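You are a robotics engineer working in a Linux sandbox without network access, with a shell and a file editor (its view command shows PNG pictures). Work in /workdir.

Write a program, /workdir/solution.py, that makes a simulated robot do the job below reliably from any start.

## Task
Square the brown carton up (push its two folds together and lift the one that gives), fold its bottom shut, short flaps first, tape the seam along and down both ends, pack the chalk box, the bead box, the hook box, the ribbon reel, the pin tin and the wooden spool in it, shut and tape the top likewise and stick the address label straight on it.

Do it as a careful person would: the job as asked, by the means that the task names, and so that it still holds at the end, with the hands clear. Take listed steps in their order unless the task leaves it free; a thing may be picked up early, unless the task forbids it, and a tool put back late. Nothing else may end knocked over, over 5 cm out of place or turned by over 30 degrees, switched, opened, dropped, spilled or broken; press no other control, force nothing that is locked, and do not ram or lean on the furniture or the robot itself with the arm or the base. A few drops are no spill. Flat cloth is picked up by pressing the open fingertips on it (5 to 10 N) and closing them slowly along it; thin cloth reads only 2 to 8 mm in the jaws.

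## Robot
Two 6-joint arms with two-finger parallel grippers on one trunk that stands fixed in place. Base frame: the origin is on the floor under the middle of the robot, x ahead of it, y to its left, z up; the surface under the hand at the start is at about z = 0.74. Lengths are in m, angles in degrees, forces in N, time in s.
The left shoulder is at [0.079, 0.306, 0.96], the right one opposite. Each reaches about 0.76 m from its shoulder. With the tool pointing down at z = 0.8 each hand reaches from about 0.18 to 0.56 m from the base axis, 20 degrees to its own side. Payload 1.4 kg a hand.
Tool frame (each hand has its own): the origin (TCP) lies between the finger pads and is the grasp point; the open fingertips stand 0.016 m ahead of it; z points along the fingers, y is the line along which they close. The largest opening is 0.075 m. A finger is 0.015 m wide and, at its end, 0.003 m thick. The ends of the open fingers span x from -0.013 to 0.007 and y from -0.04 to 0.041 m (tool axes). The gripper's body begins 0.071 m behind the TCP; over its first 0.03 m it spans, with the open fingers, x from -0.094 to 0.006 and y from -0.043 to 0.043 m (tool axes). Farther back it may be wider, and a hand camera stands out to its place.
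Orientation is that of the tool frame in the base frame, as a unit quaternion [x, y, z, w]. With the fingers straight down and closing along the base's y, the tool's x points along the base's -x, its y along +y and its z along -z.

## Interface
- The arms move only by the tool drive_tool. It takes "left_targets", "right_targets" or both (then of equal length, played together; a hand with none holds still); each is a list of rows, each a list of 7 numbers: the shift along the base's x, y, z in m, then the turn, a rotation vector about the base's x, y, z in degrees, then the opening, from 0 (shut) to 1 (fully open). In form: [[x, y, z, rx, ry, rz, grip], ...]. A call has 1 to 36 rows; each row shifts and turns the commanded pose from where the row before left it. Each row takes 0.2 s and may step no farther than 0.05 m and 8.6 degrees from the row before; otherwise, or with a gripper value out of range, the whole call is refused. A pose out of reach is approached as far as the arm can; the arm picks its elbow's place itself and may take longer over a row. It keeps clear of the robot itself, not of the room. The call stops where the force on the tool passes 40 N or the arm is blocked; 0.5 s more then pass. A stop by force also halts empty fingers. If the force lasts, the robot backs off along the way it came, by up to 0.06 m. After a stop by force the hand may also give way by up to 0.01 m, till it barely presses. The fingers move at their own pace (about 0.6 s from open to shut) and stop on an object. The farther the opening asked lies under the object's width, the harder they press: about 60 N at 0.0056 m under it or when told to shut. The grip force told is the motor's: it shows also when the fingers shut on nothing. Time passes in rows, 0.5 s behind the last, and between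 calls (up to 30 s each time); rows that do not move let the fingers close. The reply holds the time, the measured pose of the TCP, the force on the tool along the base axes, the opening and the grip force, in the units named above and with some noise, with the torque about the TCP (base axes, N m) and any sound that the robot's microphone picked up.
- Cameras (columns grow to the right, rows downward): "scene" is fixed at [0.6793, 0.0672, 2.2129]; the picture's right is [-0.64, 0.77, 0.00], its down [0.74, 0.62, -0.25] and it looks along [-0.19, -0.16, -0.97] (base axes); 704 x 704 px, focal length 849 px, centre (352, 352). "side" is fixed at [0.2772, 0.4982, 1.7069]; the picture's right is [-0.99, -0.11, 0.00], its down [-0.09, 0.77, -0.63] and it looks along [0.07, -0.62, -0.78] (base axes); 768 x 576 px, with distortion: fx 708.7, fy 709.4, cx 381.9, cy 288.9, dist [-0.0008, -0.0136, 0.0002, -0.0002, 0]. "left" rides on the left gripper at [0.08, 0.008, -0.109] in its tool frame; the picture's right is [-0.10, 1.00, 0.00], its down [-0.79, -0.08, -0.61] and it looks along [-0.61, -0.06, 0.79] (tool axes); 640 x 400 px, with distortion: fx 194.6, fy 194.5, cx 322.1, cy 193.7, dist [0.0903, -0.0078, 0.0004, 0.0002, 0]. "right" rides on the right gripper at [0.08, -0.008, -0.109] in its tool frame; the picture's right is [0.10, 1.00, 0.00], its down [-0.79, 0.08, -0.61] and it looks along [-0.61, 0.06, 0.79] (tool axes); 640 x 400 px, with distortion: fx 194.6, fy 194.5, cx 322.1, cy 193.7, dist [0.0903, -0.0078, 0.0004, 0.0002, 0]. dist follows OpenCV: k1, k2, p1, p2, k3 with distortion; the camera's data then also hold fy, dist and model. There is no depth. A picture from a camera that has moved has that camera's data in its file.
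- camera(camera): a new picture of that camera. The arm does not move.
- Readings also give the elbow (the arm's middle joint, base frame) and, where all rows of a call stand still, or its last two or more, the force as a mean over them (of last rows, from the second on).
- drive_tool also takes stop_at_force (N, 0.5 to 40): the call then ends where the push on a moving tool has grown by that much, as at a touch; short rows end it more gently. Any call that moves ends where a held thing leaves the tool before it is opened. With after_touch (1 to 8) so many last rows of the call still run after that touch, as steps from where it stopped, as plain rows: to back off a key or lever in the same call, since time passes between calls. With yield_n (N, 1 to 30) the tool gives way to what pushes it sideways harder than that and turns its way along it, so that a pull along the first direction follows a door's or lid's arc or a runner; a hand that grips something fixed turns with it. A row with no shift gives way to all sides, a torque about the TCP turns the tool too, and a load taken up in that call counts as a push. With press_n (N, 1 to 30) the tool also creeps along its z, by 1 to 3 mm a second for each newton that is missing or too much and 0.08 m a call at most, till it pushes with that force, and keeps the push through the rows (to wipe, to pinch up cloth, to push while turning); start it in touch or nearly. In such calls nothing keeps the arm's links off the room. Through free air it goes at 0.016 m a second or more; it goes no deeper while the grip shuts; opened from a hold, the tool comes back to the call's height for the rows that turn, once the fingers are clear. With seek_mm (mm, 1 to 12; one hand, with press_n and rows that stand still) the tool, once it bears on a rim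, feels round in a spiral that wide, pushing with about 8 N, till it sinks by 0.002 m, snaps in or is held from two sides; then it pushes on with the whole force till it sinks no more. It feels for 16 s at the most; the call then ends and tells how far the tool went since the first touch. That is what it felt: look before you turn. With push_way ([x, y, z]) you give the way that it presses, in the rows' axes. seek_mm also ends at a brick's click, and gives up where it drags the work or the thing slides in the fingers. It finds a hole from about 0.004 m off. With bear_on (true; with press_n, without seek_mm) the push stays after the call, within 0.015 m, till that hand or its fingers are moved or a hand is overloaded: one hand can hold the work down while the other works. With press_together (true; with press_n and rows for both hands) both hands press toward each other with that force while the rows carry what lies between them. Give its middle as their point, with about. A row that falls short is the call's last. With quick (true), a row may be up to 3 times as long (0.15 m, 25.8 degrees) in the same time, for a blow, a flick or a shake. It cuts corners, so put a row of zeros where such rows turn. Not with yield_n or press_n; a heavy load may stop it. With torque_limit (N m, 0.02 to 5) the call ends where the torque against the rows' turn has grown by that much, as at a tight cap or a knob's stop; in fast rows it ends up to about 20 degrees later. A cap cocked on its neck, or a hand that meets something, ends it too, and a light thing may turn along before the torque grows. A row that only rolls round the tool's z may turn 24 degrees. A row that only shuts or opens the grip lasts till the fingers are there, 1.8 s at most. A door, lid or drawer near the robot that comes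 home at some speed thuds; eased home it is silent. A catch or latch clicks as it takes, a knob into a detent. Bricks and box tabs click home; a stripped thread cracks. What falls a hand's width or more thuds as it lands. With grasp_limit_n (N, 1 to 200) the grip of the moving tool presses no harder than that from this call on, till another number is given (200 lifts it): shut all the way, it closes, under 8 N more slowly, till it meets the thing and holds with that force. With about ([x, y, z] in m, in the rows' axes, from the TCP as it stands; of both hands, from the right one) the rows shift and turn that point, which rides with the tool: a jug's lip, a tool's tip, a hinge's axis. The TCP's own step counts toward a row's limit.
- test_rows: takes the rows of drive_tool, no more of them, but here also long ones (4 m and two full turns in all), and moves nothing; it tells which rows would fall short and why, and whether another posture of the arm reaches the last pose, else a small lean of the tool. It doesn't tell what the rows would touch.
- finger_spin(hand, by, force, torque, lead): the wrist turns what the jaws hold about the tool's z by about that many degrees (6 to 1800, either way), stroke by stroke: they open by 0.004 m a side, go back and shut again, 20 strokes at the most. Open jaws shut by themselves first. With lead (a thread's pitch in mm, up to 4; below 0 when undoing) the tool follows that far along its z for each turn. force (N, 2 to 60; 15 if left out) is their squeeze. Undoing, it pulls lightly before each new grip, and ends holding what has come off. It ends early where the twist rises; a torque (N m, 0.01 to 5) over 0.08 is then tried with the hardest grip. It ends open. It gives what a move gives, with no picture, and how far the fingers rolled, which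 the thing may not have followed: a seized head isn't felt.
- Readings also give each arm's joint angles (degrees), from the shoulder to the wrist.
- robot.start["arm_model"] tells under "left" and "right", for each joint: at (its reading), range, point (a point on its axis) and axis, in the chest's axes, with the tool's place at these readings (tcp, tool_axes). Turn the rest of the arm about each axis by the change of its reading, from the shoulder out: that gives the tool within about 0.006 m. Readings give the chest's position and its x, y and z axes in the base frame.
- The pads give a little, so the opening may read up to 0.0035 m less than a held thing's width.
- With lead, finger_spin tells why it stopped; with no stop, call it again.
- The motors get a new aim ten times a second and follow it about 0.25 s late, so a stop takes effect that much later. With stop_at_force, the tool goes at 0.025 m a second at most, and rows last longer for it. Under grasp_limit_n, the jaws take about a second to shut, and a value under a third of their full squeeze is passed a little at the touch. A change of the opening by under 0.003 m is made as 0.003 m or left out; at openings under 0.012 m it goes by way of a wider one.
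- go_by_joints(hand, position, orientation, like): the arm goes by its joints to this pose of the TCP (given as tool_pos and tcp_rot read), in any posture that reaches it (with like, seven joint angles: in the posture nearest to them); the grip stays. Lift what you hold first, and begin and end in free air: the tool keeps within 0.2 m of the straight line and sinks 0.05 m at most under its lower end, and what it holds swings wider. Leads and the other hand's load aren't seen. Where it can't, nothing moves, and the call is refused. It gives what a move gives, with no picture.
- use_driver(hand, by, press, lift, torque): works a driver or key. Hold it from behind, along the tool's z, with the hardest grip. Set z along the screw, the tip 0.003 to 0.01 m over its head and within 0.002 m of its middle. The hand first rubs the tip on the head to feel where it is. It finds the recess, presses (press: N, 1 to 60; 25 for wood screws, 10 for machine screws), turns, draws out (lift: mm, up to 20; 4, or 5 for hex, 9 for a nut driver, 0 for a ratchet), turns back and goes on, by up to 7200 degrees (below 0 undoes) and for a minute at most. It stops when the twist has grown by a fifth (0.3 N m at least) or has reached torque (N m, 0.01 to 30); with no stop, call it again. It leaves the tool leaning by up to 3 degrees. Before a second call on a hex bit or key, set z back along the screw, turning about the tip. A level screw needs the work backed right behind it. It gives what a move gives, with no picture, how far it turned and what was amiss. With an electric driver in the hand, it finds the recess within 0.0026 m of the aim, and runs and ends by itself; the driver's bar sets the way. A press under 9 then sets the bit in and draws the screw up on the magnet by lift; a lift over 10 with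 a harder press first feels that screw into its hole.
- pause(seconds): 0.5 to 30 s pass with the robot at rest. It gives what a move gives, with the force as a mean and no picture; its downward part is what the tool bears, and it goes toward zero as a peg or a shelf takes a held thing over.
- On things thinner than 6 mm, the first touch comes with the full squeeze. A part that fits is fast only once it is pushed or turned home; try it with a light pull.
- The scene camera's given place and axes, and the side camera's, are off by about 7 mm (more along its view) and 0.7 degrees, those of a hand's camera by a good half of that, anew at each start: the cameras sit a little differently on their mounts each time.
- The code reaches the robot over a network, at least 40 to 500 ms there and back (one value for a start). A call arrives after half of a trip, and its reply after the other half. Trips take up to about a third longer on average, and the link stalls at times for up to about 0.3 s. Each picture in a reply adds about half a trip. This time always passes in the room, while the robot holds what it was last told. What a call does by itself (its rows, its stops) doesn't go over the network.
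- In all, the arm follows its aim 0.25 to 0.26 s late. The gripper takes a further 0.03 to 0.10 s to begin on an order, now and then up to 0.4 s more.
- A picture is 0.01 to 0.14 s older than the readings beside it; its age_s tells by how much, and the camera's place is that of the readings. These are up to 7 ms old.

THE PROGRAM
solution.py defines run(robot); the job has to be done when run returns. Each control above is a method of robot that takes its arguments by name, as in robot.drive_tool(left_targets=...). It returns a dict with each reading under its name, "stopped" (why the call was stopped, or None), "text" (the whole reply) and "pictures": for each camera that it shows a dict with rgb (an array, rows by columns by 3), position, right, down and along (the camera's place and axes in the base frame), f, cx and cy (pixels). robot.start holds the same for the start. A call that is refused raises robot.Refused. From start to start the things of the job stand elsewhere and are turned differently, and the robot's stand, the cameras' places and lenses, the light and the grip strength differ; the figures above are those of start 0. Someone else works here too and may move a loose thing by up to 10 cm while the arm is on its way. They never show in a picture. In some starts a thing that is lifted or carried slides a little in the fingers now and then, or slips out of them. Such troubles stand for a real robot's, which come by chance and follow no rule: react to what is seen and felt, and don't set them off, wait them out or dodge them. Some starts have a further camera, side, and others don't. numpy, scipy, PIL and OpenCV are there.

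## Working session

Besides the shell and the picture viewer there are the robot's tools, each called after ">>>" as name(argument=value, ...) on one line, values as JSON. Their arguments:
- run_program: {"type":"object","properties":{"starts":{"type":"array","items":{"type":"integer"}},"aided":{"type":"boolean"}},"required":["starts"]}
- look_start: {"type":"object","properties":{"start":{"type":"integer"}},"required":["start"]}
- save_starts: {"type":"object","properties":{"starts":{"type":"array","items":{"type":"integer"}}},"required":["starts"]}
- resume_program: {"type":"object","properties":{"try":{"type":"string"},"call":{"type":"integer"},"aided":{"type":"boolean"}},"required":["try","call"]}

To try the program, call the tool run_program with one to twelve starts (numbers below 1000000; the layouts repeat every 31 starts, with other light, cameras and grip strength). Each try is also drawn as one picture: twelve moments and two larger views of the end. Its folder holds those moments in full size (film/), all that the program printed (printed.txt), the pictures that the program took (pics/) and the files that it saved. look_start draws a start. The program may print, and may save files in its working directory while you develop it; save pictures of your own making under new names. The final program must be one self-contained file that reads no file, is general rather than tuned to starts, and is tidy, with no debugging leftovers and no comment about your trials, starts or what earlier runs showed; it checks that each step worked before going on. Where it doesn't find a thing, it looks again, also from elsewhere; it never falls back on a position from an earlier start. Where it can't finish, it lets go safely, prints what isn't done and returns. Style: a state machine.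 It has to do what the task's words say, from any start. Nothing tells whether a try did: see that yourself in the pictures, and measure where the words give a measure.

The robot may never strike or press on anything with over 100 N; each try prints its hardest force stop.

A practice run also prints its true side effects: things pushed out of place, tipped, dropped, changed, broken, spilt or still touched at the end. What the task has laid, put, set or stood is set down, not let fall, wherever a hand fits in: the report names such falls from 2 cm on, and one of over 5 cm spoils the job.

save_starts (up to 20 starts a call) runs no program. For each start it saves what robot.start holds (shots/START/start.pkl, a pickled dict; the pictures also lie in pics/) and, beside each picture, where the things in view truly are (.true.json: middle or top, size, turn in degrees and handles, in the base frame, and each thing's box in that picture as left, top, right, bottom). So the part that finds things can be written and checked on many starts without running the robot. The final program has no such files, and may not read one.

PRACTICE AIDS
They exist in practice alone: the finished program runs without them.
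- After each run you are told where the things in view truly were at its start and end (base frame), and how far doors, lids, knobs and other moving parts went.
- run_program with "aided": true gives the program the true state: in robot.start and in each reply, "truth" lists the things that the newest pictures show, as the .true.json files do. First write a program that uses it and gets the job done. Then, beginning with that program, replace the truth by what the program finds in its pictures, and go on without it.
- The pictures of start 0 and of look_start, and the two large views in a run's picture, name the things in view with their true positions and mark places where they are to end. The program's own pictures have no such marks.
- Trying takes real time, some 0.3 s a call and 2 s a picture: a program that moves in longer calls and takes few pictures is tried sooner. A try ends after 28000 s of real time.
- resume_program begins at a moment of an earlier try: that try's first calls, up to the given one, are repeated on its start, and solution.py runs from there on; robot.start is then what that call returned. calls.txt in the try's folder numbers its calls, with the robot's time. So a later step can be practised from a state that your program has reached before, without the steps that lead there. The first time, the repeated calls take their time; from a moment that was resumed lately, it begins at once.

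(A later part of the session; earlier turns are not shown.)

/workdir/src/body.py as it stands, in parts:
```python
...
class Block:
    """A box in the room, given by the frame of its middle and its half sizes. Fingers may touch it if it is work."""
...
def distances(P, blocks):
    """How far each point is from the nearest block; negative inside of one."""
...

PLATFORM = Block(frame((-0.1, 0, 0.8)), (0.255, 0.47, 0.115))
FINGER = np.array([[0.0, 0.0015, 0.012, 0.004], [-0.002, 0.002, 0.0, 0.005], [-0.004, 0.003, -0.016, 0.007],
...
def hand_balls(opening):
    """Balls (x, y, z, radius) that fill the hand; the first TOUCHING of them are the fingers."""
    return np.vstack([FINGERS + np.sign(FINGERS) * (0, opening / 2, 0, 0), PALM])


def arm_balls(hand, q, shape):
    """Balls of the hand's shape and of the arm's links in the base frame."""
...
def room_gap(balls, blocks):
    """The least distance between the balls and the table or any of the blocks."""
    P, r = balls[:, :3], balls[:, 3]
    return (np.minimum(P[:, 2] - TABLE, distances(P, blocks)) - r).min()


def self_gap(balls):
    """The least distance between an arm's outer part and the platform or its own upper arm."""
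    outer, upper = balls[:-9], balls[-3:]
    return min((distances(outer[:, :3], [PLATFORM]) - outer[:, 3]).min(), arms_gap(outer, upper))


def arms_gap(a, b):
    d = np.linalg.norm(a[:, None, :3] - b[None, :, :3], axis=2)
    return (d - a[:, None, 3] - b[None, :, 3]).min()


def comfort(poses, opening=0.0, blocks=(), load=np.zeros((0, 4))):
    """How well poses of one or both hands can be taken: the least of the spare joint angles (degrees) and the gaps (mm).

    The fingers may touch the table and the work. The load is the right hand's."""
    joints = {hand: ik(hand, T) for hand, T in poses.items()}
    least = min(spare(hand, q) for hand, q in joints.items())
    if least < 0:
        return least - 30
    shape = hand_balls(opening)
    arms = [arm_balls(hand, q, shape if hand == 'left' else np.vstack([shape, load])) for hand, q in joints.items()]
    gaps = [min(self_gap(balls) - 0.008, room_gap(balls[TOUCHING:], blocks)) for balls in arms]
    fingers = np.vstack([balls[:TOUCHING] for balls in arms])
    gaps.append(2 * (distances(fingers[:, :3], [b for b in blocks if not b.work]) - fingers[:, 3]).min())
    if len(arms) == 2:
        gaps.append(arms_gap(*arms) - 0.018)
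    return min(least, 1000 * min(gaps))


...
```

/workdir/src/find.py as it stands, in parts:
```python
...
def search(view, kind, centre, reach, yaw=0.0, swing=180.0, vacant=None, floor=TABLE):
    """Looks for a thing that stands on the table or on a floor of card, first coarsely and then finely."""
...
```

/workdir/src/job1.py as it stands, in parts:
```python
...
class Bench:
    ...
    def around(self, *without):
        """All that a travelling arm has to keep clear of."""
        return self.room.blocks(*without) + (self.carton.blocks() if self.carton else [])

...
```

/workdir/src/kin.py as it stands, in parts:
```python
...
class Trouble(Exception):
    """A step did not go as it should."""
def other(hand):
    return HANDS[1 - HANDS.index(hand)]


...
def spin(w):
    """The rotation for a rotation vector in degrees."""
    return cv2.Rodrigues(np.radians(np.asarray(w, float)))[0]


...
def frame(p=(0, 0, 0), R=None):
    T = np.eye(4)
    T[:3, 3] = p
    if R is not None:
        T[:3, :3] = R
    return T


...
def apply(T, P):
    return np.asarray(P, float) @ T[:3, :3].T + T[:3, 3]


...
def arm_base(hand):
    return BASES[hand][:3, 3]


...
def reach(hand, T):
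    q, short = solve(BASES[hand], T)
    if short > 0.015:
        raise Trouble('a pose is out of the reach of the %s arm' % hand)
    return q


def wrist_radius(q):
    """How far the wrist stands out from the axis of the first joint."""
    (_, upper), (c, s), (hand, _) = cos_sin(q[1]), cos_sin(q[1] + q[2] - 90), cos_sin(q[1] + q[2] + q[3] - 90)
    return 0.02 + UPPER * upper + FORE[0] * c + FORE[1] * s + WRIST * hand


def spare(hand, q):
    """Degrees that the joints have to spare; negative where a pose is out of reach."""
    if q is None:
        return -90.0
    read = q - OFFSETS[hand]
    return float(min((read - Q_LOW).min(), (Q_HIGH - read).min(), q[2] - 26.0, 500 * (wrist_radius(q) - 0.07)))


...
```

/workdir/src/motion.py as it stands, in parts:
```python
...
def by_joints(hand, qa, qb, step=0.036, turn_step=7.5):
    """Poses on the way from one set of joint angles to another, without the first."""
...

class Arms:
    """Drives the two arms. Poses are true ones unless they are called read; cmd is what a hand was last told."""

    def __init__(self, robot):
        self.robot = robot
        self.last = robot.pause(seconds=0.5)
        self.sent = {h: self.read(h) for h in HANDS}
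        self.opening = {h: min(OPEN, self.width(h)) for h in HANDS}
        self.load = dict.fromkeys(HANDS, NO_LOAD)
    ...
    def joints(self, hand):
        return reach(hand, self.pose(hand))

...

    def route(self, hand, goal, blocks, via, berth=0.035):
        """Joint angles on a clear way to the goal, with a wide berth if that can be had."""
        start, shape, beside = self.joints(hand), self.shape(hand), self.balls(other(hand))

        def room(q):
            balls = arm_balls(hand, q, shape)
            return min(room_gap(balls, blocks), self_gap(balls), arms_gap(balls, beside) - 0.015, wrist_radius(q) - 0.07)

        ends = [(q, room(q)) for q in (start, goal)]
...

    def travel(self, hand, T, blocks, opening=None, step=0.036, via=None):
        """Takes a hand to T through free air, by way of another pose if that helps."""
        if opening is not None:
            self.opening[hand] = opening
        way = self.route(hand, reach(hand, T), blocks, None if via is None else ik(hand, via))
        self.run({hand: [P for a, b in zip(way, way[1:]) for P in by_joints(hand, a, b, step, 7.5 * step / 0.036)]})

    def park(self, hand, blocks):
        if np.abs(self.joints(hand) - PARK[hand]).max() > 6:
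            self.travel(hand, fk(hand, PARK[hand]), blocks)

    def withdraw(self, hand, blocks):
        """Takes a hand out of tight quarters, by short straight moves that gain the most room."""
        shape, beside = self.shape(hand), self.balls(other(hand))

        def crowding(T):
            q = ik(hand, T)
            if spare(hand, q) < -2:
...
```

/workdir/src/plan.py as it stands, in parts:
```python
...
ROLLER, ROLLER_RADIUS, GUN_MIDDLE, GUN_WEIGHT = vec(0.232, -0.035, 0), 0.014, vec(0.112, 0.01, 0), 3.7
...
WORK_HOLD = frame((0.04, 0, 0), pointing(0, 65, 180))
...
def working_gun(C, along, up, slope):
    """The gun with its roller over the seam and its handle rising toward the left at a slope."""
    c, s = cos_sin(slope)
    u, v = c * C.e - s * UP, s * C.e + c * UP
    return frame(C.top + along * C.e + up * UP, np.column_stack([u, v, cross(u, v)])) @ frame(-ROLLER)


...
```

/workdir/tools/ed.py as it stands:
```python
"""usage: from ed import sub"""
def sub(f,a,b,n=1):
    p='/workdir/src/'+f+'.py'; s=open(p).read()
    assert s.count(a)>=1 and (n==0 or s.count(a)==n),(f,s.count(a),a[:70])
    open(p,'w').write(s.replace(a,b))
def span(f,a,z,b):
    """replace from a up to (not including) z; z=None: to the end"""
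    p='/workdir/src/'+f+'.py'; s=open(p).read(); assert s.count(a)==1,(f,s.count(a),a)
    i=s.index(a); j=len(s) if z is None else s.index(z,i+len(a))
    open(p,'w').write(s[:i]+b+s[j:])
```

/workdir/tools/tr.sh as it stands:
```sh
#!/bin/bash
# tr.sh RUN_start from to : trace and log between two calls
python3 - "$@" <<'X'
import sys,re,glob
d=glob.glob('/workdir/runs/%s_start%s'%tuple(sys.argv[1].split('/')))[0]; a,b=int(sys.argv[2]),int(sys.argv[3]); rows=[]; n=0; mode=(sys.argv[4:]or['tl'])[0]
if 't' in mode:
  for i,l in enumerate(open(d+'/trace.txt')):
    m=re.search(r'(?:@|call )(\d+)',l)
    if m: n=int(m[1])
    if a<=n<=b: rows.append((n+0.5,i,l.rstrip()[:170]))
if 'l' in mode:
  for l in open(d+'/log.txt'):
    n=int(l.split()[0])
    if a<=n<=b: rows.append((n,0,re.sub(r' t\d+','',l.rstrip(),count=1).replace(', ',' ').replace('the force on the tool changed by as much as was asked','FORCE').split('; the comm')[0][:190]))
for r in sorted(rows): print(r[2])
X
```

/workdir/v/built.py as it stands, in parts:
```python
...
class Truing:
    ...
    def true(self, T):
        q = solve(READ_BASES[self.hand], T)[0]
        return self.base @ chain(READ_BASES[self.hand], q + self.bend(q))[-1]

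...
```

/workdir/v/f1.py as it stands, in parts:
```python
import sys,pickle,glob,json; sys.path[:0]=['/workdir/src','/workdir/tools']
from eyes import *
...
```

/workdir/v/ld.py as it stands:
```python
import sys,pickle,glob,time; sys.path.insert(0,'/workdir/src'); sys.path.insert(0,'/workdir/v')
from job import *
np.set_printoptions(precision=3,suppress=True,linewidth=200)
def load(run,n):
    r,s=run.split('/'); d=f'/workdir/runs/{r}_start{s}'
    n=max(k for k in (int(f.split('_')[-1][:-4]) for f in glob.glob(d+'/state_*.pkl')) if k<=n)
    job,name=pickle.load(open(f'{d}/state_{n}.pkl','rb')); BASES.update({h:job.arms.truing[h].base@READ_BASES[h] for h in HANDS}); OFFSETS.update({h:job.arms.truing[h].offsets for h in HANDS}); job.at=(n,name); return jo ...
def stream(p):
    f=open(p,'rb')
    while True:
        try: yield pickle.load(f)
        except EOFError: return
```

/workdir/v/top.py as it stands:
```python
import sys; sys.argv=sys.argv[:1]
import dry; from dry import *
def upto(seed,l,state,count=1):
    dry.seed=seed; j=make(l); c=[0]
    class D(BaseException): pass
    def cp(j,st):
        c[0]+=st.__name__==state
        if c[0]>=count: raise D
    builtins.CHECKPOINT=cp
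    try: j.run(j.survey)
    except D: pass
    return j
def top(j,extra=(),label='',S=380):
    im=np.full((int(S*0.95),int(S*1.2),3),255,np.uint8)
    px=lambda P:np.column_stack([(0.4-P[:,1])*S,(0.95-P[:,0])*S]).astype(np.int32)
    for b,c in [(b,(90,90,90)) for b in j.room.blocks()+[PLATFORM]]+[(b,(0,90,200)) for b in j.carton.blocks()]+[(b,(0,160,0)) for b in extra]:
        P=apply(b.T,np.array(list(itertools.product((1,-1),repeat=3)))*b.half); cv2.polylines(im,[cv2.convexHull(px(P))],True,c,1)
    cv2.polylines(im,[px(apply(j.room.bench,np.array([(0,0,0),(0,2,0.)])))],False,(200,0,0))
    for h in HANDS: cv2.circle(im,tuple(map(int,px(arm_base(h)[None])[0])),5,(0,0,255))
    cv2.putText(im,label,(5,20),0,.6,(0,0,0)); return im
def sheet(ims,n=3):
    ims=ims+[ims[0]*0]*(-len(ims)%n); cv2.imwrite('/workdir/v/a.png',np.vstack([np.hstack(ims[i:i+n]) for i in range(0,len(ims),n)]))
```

```bash
cd /workdir/v; grep -h "see@.* tape gun right" ../runs/099_*/trace.txt | awk '{$1="";$2="";$3="";$4=""; printf "%s;", $0}' | tr -s ' '; echo; cat > t8.py <<'X'
from ld import *
for run,n,h in (('099/3',118,'right'),('099/13',726,'left')):
    j=load(run,n); cs={c[0]:c for c in stream('/workdir/runs/%s_start%s/calls.pkl'%tuple(run.split('/')))}
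    prev=cs[max(k for k in cs if k<n)][3]; T=frame(prev[h+'_tool_pos'],Rot.from_quat(prev[h+'_tcp_rot']).as_matrix()); o=other(h)
    To=frame(prev[o+'_tool_pos'],Rot.from_quat(prev[o+'_tcp_rot']).as_matrix())
    print(run,'base',arm_base(h),OFFSETS[h]); tb=dict(BASES)
    for i,r in enumerate(cs[n][2][h+'_targets']):
        T=frame(T[:3,3]+r[:3],spin(r[3:6])@T[:3,:3])
        if 9<=i<=15:
            BASES.update(tb); q2=reach(h,j.arms.truing[h].true(T)); g2=self_gap(arm_balls(h,q2,hand_balls(r[6]*OPEN)))
            BASES.update(READ_BASES); q=reach(h,T); B=arm_balls(h,q,hand_balls(r[6]*OPEN)); d=distances(B[:-9,:3],[PLATFORM])-B[:-9,3]; d2=distances(B[-9:-3,:3],[PLATFORM])-B[-9:-3,3]; k=(np.hypot(B[:,0]+0.0,B[:,1])-B[:,3]).argmin()
            print(i+1,np.round(q).astype(int),'plat %.3f ball %d/%d fore %.3f'%(d.min(),d.argmin(),len(B),d2.min()),'self %.3f true %.3f arms %.3f'%(self_gap(B),g2,arms_gap(B,arm_balls(o,reach(o,To),hand_balls(0)))),'axis',B[k])
X
python3 t8.py; grep -h "robot's body\|meet" ../runs/0[5-9]*/log.txt | cut -c1-250 | head
```

```text
 0.79 [-3 2] -1; 0.63 [2 2] -1; 0.80 [-3 1] 0; 0.70 [ 2 -1] 0; 0.69 [2 1] -1; 0.77 [-4 -3] 0; 0.76 [-1 0] 0; 0.75 [ 5 -2] 0; 0.75 [6 0] 0; 0.74 [ 1 -3] 0; 0.77 [-5 0] 0; 0.71 [ 0 -1] 1; 0.70 [ 3 -2] 0; 0.68 [-1 0] 0; 0.78 [-1 0] 0; 0.86 [-5 4] 0; 0.80 [-4 -2] 0; 0.70 [ 0 -1] 0; 0.79 [ 0 -2] 1; 0.81 None None; 0.82 [-3 0] -1; 0.74 [ 5 -1] -1; 0.79 [-2 2] -1; 0.54 [ 1 -3] 0; 0.58 [ 1 -4] 0; 0.50 [4 0] 0; 0.54 [2 1] -1; 0.73 [ 0 -3] 0; 0.79 [ 2 -2] 0; 0.61 [3 1] -1; 0.42 [111 -56] 47; 0.46 [127 53] -155; 0.32 [-113 135] -176; 0.43 [-60 -6] -35; 0.42 [-41 -6] -28; 0.46 [-36 104] 126; 0.31 [-113 133] -175; 0.43 [-60 -8] -35; 0.42 [-41 -6] -28; 0.45 [-27 100] 122; 0.31 [-113 135] -176; 0.43 [-59 -6] -35; 0.42 [-49 -6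] -32; 0.45 [-28 100] 122; 0.32 [-113 135] -176; 0.43 [-59 -6] -35; 0.42 [-41 -6] -28; 0.45 [-29 101] 124; 0.31 [-113 135] -176; 0.43 [-59 -6] -35; 0.42 [-45 -6] -30; 0.45 [-33 104] 125; 0.32 [-113 133] -175; 0.43 [-59 -6] -35; 0.86 [ 2 10] -3; 0.80 [2 2] 0; 0.63 [3 4] 0; 0.63 [3 3] -1; 0.76 [3 0] 0; 0.88 [4 9] -2;
099/3 base [ 0.056 -0.302  0.96 ] [ 0.094 -0.009 -0.013 -1.174  0.647 -1.991]
10 [ 80 -13 120  47 -53 -29] plat 0.129 ball 10/42 fore 0.198 self 0.089 true 0.092 arms 0.218 axis [ 0.114 -0.006  1.162  0.038]
11 [ 86 -14 122  46 -60 -30] plat 0.129 ball 12/42 fore 0.197 self 0.082 true 0.085 arms 0.214 axis [ 0.081 -0.008  1.155  0.038]
12 [ 92 -15 124  45 -67 -30] plat 0.132 ball 12/42 fore 0.196 self 0.075 true 0.077 arms 0.216 axis [ 0.049 -0.013  1.149  0.038]
13 [ 99 -16 127  44 -74 -30] plat 0.135 ball 12/42 fore 0.195 self 0.067 true 0.069 arms 0.226 axis [ 0.018 -0.022  1.142  0.038]
14 [105 -17 129  43 -81 -30] plat 0.136 ball 23/42 fore 0.194 self 0.058 true 0.060 arms 0.241 axis [-0.011 -0.034  1.135  0.038]
15 [ 99 -14 131  37 -77 -31] plat 0.116 ball 23/42 fore 0.197 self 0.063 true 0.065 arms 0.227 axis [ 0.014 -0.017  1.119  0.038]
16 [ 93 -11 132  31 -73 -32] plat 0.094 ball 12/42 fore 0.199 self 0.067 true 0.069 arms 0.221 axis [ 0.042 -0.004  1.103  0.038]
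099/13 base [0.067 0.299 0.959] [-0.179  0.115  0.214  1.064  0.582  0.046]
10 [-65  55 110 -72  41  71] plat 0.015 ball 32/42 fore 0.017 self 0.015 true 0.021 arms 0.175 axis [0.19  0.025 1.09  0.07 ]
11 [-65  59 108 -76  42  78] plat 0.013 ball 32/42 fore 0.010 self 0.013 true 0.019 arms 0.176 axis [0.192 0.016 1.073 0.07 ]
12 [-65  62 106 -81  42  85] plat 0.012 ball 32/42 fore 0.009 self 0.012 true 0.018 arms 0.178 axis [0.194 0.009 1.055 0.07 ]
right hand out of reach, approached as far as the arm can: row 2 (row 2: the arm would meet the other arm; short by 0.003 m and 3.0 degrees)
right hand out of reach, approached as far as the arm can: row 3 (row 3: the arm would meet the other arm; short by 0.003 m and 0.0 degrees)
726 t1276 bend:208<fold_long:134 L12 [0.4121, -0.12, 0.8594] F[1.0, 0.2, 1.9] w0.0026 left hand out of reach, approached as far as the arm can: row 12 (row 12: the arm would meet the robot's body; short by 0.004 m and 4.0 degrees)
118 t184 go:37<raise_up:121 R21 [0.1927, -0.0718, 1.0811] F[-1.4, 0.9, 0.3] w0.0360 right hand out of reach, approached as far as the arm can: row 14 (row 14: the arm would meet the robot's body; short by 0.021 m and 7.0 degrees)
```

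```bash
cd /workdir/v; cat > t8.py <<'X'
from ld import *
import re
for s in (8,27,13,5,10,1,25,3):
    d='/workdir/runs/099_start%d'%s; cs={c[0]:c for c in stream(d+'/calls.pkl')}
    for l in open(d+'/log.txt'):
        if re.search(r'go:37<(tape_seam|lay_gun)',l):
            n=int(l.split()[0]); BASES.update(READ_BASES); prev=cs[max(k for k in cs if k<n)][3]; T=frame(prev['right_tool_pos'],Rot.from_quat(prev['right_tcp_rot']).as_matrix()); P=[T]
            for r in cs[n][2]['right_targets']: P.append(frame(P[-1][:3,3]+r[:3],spin(r[3:6])@P[-1][:3,:3]))
            if len(P)>15: print(s,n,'tape' if 'tape_seam' in l else 'lay',len(P),np.round(reach('right',P[0])).astype(int),np.round(reach('right',P[-1])).astype(int),'com z %.2f'%(max(apply(T@inv(WORK_HOLD),GUN_MIDDLE)[2] for T in P)-TABLE),'x %.2f'%min(apply(T@inv(WORK_HOLD),GUN_MIDDLE)[0] for T in P),'tilt',round(max(math.degrees(math.acos((T@inv(WORK_HOLD))[2,2])) for T in P)))
X
python3 t8.py | tr -s ' ' | head -32
```

```text
8 283 tape 37 [-45 42 91 38 25 103] [-38 6 64 34 37 -7] com z 0.46 x 0.49 tilt 104
8 321 lay 37 [ 12 -9 86 33 18 -27] [-36 25 76 29 33 60] com z 0.58 x 0.43 tilt 110
8 322 lay 17 [-34 25 71 35 27 57] [-46 47 83 44 29 97] com z 0.31 x 0.52 tilt 63
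8 723 tape 37 [-45 43 91 38 25 102] [-14 18 75 -22 26 4] com z 0.49 x 0.51 tilt 132
8 724 tape 28 [-13 21 66 -6 26 2] [-17 35 77 17 46 -32] com z 0.62 x 0.63 tilt 138
8 761 lay 37 [ 14 -10 104 16 13 -24] [-17 -1 89 24 2 48] com z 0.53 x 0.33 tilt 120
8 762 lay 30 [-14 0 84 29 -5 45] [-47 48 84 43 31 95] com z 0.38 x 0.51 tilt 86
27 284 tape 37 [-66 42 92 35 23 106] [-43 7 84 -4 30 54] com z 0.60 x 0.42 tilt 107
27 285 tape 31 [-43 11 75 6 33 51] [-25 26 73 29 52 -44] com z 0.47 x 0.54 tilt 110
27 321 lay 37 [ 4 -17 92 37 22 -34] [-41 9 99 41 71 96] com z 0.43 x 0.36 tilt 98
27 322 lay 22 [-40 11 89 53 63 88] [-67 41 95 45 22 79] com z 0.43 x 0.37 tilt 48
13 276 tape 37 [-50 18 134 23 22 102] [-25 -23 107 -19 32 43] com z 0.55 x 0.39 tilt 131
13 277 tape 37 [-24 -20 100 -8 35 40] [-11 16 74 20 42 -39] com z 0.74 x 0.43 tilt 143
13 314 lay 37 [ 15 -13 91 36 14 -28] [-34 -24 116 22 40 58] com z 0.63 x 0.39 tilt 118
13 315 lay 28 [-30 -23 111 26 32 55] [-53 21 132 26 26 96] com z 0.38 x 0.38 tilt 80
13 747 tape 37 [-51 18 133 25 22 100] [-33 7 92 -13 62 26] com z 0.41 x 0.38 tilt 115
13 748 tape 25 [-32 11 83 2 61 20] [-12 35 78 14 46 -33] com z 0.51 x 0.54 tilt 119
13 784 lay 37 [ 18 -11 106 19 14 -29] [-39 -8 123 10 16 44] com z 0.50 x 0.43 tilt 118
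13 785 lay 26 [-35 -9 120 15 8 42] [-44 29 118 31 28 96] com z 0.23 x 0.37 tilt 73
5 255 tape 37 [-52 34 107 34 23 101] [-37 5 66 37 35 -8] com z 0.44 x 0.45 tilt 101
10 259 tape 37 [-54 40 95 39 23 96] [-30 10 85 10 25 5] com z 0.35 x 0.46 tilt 101
10 296 lay 37 [ 16 -12 89 34 11 -29] [-33 11 96 17 29 65] com z 0.57 x 0.40 tilt 118
10 297 lay 21 [-31 11 92 25 21 62] [-55 44 90 44 25 91] com z 0.31 x 0.45 tilt 65
10 672 tape 37 [-54 40 96 38 22 96] [-21 9 93 -3 -2 -26] com z 0.35 x 0.46 tilt 103
10 710 lay 37 [ 18 -18 112 17 9 -27] [-24 1 109 50 31 41] com z 0.49 x 0.37 tilt 107
10 711 lay 31 [-22 0 105 52 24 41] [-54 43 89 44 24 92] com z 0.25 x 0.37 tilt 42
1 343 tape 37 [-47 51 76 45 23 105] [-31 20 68 18 36 18] com z 0.38 x 0.53 tilt 99
1 344 tape 22 [-30 27 51 35 35 15] [-17 36 58 31 44 -34] com z 0.48 x 0.58 tilt 107
1 380 lay 37 [ 13 -2 81 33 15 -30] [-34 26 59 39 34 56] com z 0.60 x 0.34 tilt 115
1 381 lay 20 [-32 27 53 46 27 52] [-49 59 62 55 27 97] com z 0.37 x 0.53 tilt 69
25 255 lay 37 [-17 43 81 35 10 -35] [ 26 33 54 32 -10 59] com z 0.37 x 0.48 tilt 84
25 256 lay 20 [ 27 35 50 38 -12 58] [ 41 60 53 64 -20 76] com z 0.34 x 0.40 tilt 75
```

```bash
cd /workdir; cat > /tmp/e.py <<'X'
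import sys; sys.path.insert(0,'/workdir/tools')
from ed import *
# route as a class of its own
span('motion','''    def route(self, hand, goal, blocks, via, berth=0.035):''','''    def park(self''','''    def travel(self, hand, T, blocks, opening=None, step=0.036, via=None):
        """Takes a hand to T through free air, by way of another pose if that helps."""
        if opening is not None:
            self.opening[hand] = opening
        shape, beside, vias = self.shape(hand), self.balls(other(hand)), [] if via is None else [ik(hand, via)]

        def room(q):
            balls = arm_balls(hand, q, shape)
            return min(room_gap(balls, blocks), self_gap(hand, balls), arms_gap(balls, beside) - 0.015, wrist_radius(q) - 0.07)

        routes = (Route(self.joints(hand), reach(hand, T), room, berth, self.rng) for berth in (0.035, 0.015))
        way = next(filter(None, (route.find([q for q in vias if spare(hand, q) > 0]) for route in routes)), None)
        if not way:
            raise Trouble('no clear way for the %s arm' % hand)
        self.run({hand: [P for a, b in zip(way, way[1:]) for P in by_joints(hand, a, b, step, 7.5 * step / 0.036)]})

''')
sub('motion','''class Arms:''','''def joint_distance(a, b):
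    return np.linalg.norm((a - b) * (1, 1, 0.8, 0.5, 0.4, 0.25))


class Route:
    """Finds joint angles on a way between two sets of them. Away from its ends, the room on it is at least the berth."""

    def __init__(self, start, goal, room, berth, rng):
        self.start, self.goal, self.room, self.berth, self.rng = start, goal, room, berth, rng
        self.ends = [(q, min(room(q), berth) - 0.004) for q in (start, goal)]

    def clear(self, *way):
        for a, b in zip(way, way[1:]):
            n = int(joint_distance(a, b) / 2.0) + 1
            for i in sorted(range(1, n + 1), key=lambda k: -(k & -k)):
                q = a + (b - a) * i / n
                if self.room(q) < min([self.berth] + [least + 0.001 * joint_distance(q, end) for end, least in self.ends]):
                    return False
        return True

    def near(self, q, spread):
        q = q + spread * self.rng.normal(size=6) * vec(12, 10, 14, 16, 18, 25)
        return np.clip(q, Q_LOW + vec(8, 8, 27, 8, 8, 8), Q_HIGH - 8)

    def find(self, vias):
        for way in [[self.start, self.goal]] + [[self.start, via, self.goal] for via in vias]:
            if self.clear(*way):
                return way
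        trees = [[[self.start]], [[self.goal]]]
        for k in range(1000):
            tree, opposite = trees[k % 2], trees[1 - k % 2]
            branch = tree[self.rng.integers(len(tree)) if k > 60 else 0]
            q = self.near(branch[-1] + vec(0, -9, -3, 0, 0, 0), self.rng.uniform(0.3, 1.6))
            if self.clear(branch[-1], q):
                tree.append(branch + [q])
                for rest in sorted(opposite, key=lambda way: joint_distance(q, way[-1]))[:2]:
                    if self.clear(q, rest[-1]):
                        return self.tightened((tree[-1] + rest[::-1])[::-1 if k % 2 else 1])
        return None

    def tightened(self, way):
        """The way with its corners left out or drawn in as far as it stays clear."""
        for k in range(600):
            if len(way) == 2:
                break
            i = 1 + k % (len(way) - 2)
            a, corner, b = way[i - 1:i + 2]
            q = self.near(corner + self.rng.random(6) ** 3 * (a + self.rng.random() * (b - a) - corner), 0.2)
            if k % 100 < 10 and self.clear(a, b):
                del way[i]
            elif sum(joint_distance(end, corner) - joint_distance(end, q) for end in (a, b)) > 1 and self.clear(a, q, b):
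                way[i] = q
        return way


class Arms:''')
sub('motion','self_gap(balls)','self_gap(hand, balls)')
sub('body','''PLATFORM = Block(frame((-0.1, 0, 0.8)), (0.255, 0.47, 0.115))''','''TRUNK = [Block(frame((-0.1, 0, 0.8)), (0.255, 0.47, 0.115)), Block(frame((-0.08, 0, 1.5)), (0.05, 0.04, 0.7))]''')
sub('body','''def self_gap(balls):
    """The least distance between an arm's outer part and the platform or its own upper arm."""
    outer, upper = balls[:-9], balls[-3:]
    return min((distances(outer[:, :3], [PLATFORM]) - outer[:, 3]).min(), arms_gap(outer, upper))''','''def self_gap(hand, balls):
    """The least distance between an arm's outer part and the trunk or its own upper arm."""
    as_read = balls[:-8, :3] + (READ_BASES[hand] - BASES[hand])[:3, 3]
    return min((distances(as_read, TRUNK) - balls[:-8, 3]).min() - 0.002, arms_gap(balls[:-9], balls[-3:]))''')
sub('body','''gaps = [min(self_gap(balls) - 0.008, room_gap(balls[TOUCHING:], blocks)) for balls in arms]''','''gaps = [min(self_gap(hand, balls) - 0.008, room_gap(balls[TOUCHING:], blocks)) for hand, balls in zip(joints, arms)]''')
X
python3 /tmp/e.py; sed -i 's/+\[PLATFORM\]/+TRUNK/' v/top.py; grep -n "self_gap\|PLATFORM" src/*.py | grep -v "hand, balls"; cd v; cat > t8.py <<'X'
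from ld import *
import motion
for s,n in ((8,283),(8,723),(27,284),(13,276),(13,747),(5,255),(10,259),(1,343),(3,303)):
    j=load('099/%d'%s,n); a=j.arms; out=[]
    a.run=lambda paths,*x,**k: out.append(paths['right'])
    o=[]
    for r in range(3):
        t=time.process_time(); a.travel('right',working_gun(j.carton,.155,-.055,88)@j.hold,j.around(),step=.025); P=[T@inv(WORK_HOLD) for T in out[-1]]
        o.append('n%d z%.2f tilt%d cpu%.1f'%(len(P),max(apply(G,GUN_MIDDLE)[2] for G in P)-TABLE,max(math.degrees(math.acos(G[2,2])) for G in P),time.process_time()-t))
    print(s,j.at,o)
X
OMP_NUM_THREADS=1 python3 t8.py
```

```text
8 (282, 'tape') ['n37 z0.25 tilt90 cpu0.3', 'n38 z0.25 tilt90 cpu0.2', 'n38 z0.25 tilt90 cpu0.1']
8 (722, 'tape') ['n38 z0.18 tilt90 cpu0.3', 'n38 z0.20 tilt90 cpu0.2', 'n37 z0.21 tilt90 cpu0.1']
27 (283, 'tape') ['n43 z0.25 tilt90 cpu0.3', 'n42 z0.25 tilt90 cpu0.2', 'n42 z0.25 tilt90 cpu0.1']
13 (275, 'tape') ['n55 z0.60 tilt101 cpu0.4', 'n42 z0.33 tilt90 cpu0.4', 'n43 z0.25 tilt90 cpu0.3']
13 (746, 'tape') ['n41 z0.27 tilt90 cpu0.3', 'n42 z0.32 tilt93 cpu0.4', 'n48 z0.25 tilt90 cpu0.3']
5 (254, 'tape') ['n39 z0.25 tilt90 cpu0.3', 'n39 z0.25 tilt90 cpu0.1', 'n39 z0.25 tilt90 cpu0.3']
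10 (258, 'tape') ['n37 z0.25 tilt90 cpu0.2', 'n38 z0.25 tilt90 cpu0.3', 'n38 z0.25 tilt90 cpu0.2']
1 (342, 'tape') ['n38 z0.25 tilt90 cpu0.3', 'n38 z0.25 tilt90 cpu0.1', 'n39 z0.25 tilt90 cpu0.3']
3 (302, 'tape') ['n30 z0.26 tilt90 cpu0.1', 'n32 z0.25 tilt90 cpu0.3', 'n30 z0.27 tilt90 cpu0.1']
```

```bash
cd /workdir; tools/tr.sh 099/3 540 900 t | cut -c1-135 | grep "inside\|Trouble\|fit@.* slr\|goal\|bend" | sed 's/np.float64//g; s/  */ /g; s/ sup.*|/|/; s/ [bflr]B[0-9]*//g' | head -70
```

```text
 fit@555 slr (0.477 -0.117 -72) sk93 L2 R2 N3 F1| [-1 1 2] y-72.0 t90 sk87 bT1
 inside ((0.047, 0.035, 0), 180, 18, 0.01, 24) [0.0023 0.0004 0.0004] [0.6 0.4 0.2]
 fit@590 slr (0.478 -0.121 -71) sk93 L2 R2 N3 F1| [-1 0 2] y-71.0 t90 sk87 bT1 lT1
 inside ((-0.004, 0.035, 0), 0, 10, 0, 21) [0.0014 0.0003 0.0007] [1.1 0.4 1. ]
 fit@622 slr (0.478 -0.122 -71) sk93 L2 R2 N3 F1| [-1 -1 2] y-71.0 t90 sk87 bT1 lT1
 inside ((-0.055, 0.035, 0), 0, 26, 0.005, 21) [-0.002 0.0159 0.0185] [ 0.2 -0.4 -0.2]
 inside ((-0.055, 0.035, 0), 0, 26, 0.005, 21) [-0.009 -0.0046 -0.0019] [-2.1 -1.2 2.5]
 fit@658 slr (0.479 -0.121 -71) sk93 L2 R2 N3 F1| [-1 1 2] y-71.0 t90 sk87 bT1 fT-1 lT1
 inside ((-0.04, -0.02, 0), 0, 22, 0, 0) [ 0.0028 -0.0084 0.1261] [-3.1 -0.9 1.5]
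 inside ((-0.04, -0.02, 0), 0, 22, 0, 0) [-0.0065 0.062 0.0287] [-0.4 -0.4 1.9]
 inside ((-0.04, -0.02, 0), 0, 22, 0, 0) [-0.002 0.0628 0.0278] [-2.6 0.5 2.4]
 inside ((-0.04, -0.02, 0), 0, 22, 0, 0) [-0.0013 0.0717 0.0253] [-1.1 0.3 5.5]
Trouble in stow: the hand does not get into the carton
 at call 674 set_inside:75<stow:218
 fit@688 slr (0.502 -0.112 -72) sk93 L4 N3 F3| [-2 2 2] y-72.0 t90 sk87 bT1 fT1 lT1
 fit@688 slr (0.502 -0.112 -72) sk93 L4 R1 N3 F3| [-1 2 2] y-72.0 t90 sk87 bT1 fT1 lT1
 fit@715 slr (0.503 -0.113 -72) sk93 L4 R1 N3 F3| [0 1 2] y-72.0 t90 sk87 bT1 fT1 lT1
 inside (((-0.01), (0.021), (0.034)), 0, 10, 0, 18) [ 0.0008 0.0014 -0.0002] [-0.4 -0.1 0. ]
 fit@747 slr (0.502 -0.112 -72) sk93 L4 R1 N3 F3| [-1 1 2] y-72.0 t90 sk87 bT1 fT1 lT1
 inside ((0.045, -0.02, 0), 180, 22, 0, 6) [0.0021 0.0015 0.0008] [ 0.9 -0.7 0.2]
Trouble in fetch: the wooden spool is not where it was seen
 fit@766 slr (0.498 -0.113 -73) sk93 L4 R2 F3| [-1 4 2] y-73.0 t90 sk87 bT-1 fT1 lT1
 fit@794 slr (0.497 -0.115 -73) sk93 L4 R2 F3| [-1 2 2] y-73.0 t90 sk87 bT-1 fT1 lT1
 inside ((0.002, -0.034, 0), 0, 8, 0, 0) [-0.0005 0.0016 0.0484] [-1.7 -0.7 -0.5]
 inside ((0.002, -0.034, 0), 0, 8, 0, 0) [-0.0052 -0.0001 0.0488] [-1.4 -0.4 0.3]
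 inside ((0.002, -0.034, 0), 0, 8, 0, 0) [ 0.0041 -0.0009 0.0482] [-1.2 0.5 -0.3]
 inside ((0.002, -0.034, 0), 0, 8, 0, 0) [ 0.0017 -0.0016 0.0482] [ 1.8 -0.5 2.1]
Trouble in stow: the hand does not get into the carton
 at call 809 set_inside:75<stow:218
 fit@823 slr (0.496 -0.114 -74) sk93 L4 R-2 F3| [-1 4 2] y-74.0 t90 sk87 bT-2 fT1 lT1 rT-2
 fit@823 slr (0.496 -0.114 -74) sk93 L4 R-2 F3| [-1 3 2] y-74.0 t90 sk87 bT-2 fT1 lT1 rT-2
 fit@837 slr (0.495 -0.115 -74) sk93 L4 R-2 F3| [-1 2 2] y-74.0 t90 sk87 bT-2 fT1 lT1 rT-2
 inside ((0.002, -0.034, 0), 0, 2, 0, 0) [-0.0004 0.0011 0.0441] [-1.7 -0.8 0. ]
 inside ((0.002, -0.034, 0), 0, 2, 0, 0) [-0.0041 0.0008 0.0443] [ 0.5 -0.7 0.9]
 inside ((0.002, -0.034, 0), 0, 2, 0, 0) [0.0041 0.0005 0.0425] [-3.3 -0.5 0.3]
 inside ((0.002, -0.034, 0), 0, 2, 0, 0) [-0.0003 -0.0006 0.0423] [-1.3 -0.3 -0.3]
 fit@857 slr (0.489 -0.117 -75) sk93 L3 R-1 F3| [0 4 2] y-74.0 t90 sk87 bT-2 fT1 lT1 rT-1
 bend R ('right', -30, 0, 1)
 fit@861 slr (0.489 -0.117 -75) sk93 L4 R-1 F2| [0 3 2] y-74.0 t90 sk87 bT-2 fT1 lT1 rT-1
 fit@874 slr (0.490 -0.117 -74) sk93 L4 R23 F3| [-1 2 2] y-74.0 t90 sk87 bT-2 fT1 lT1 rT21
 bend L ('right', 15, -0.025, -1)
 fit@879 slr (0.489 -0.118 -74) sk92 L2 R23 N-1 F3| [-1 1 2] y-74.0 t90 sk87 bT-2 fT1 lT1 rT21
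 fit@893 slr (0.488 -0.122 -75) sk92 L21 R23 F2| [-1 2 2] y-75.0 t90 sk87 bT-2 fT1 lT20 rT21
 fit@898 slr (0.488 -0.121 -75) sk93 L22 R23 F1| [-1 3 2] y-75.0 t90 sk87 bT-2 fT1 lT20 rT21
```

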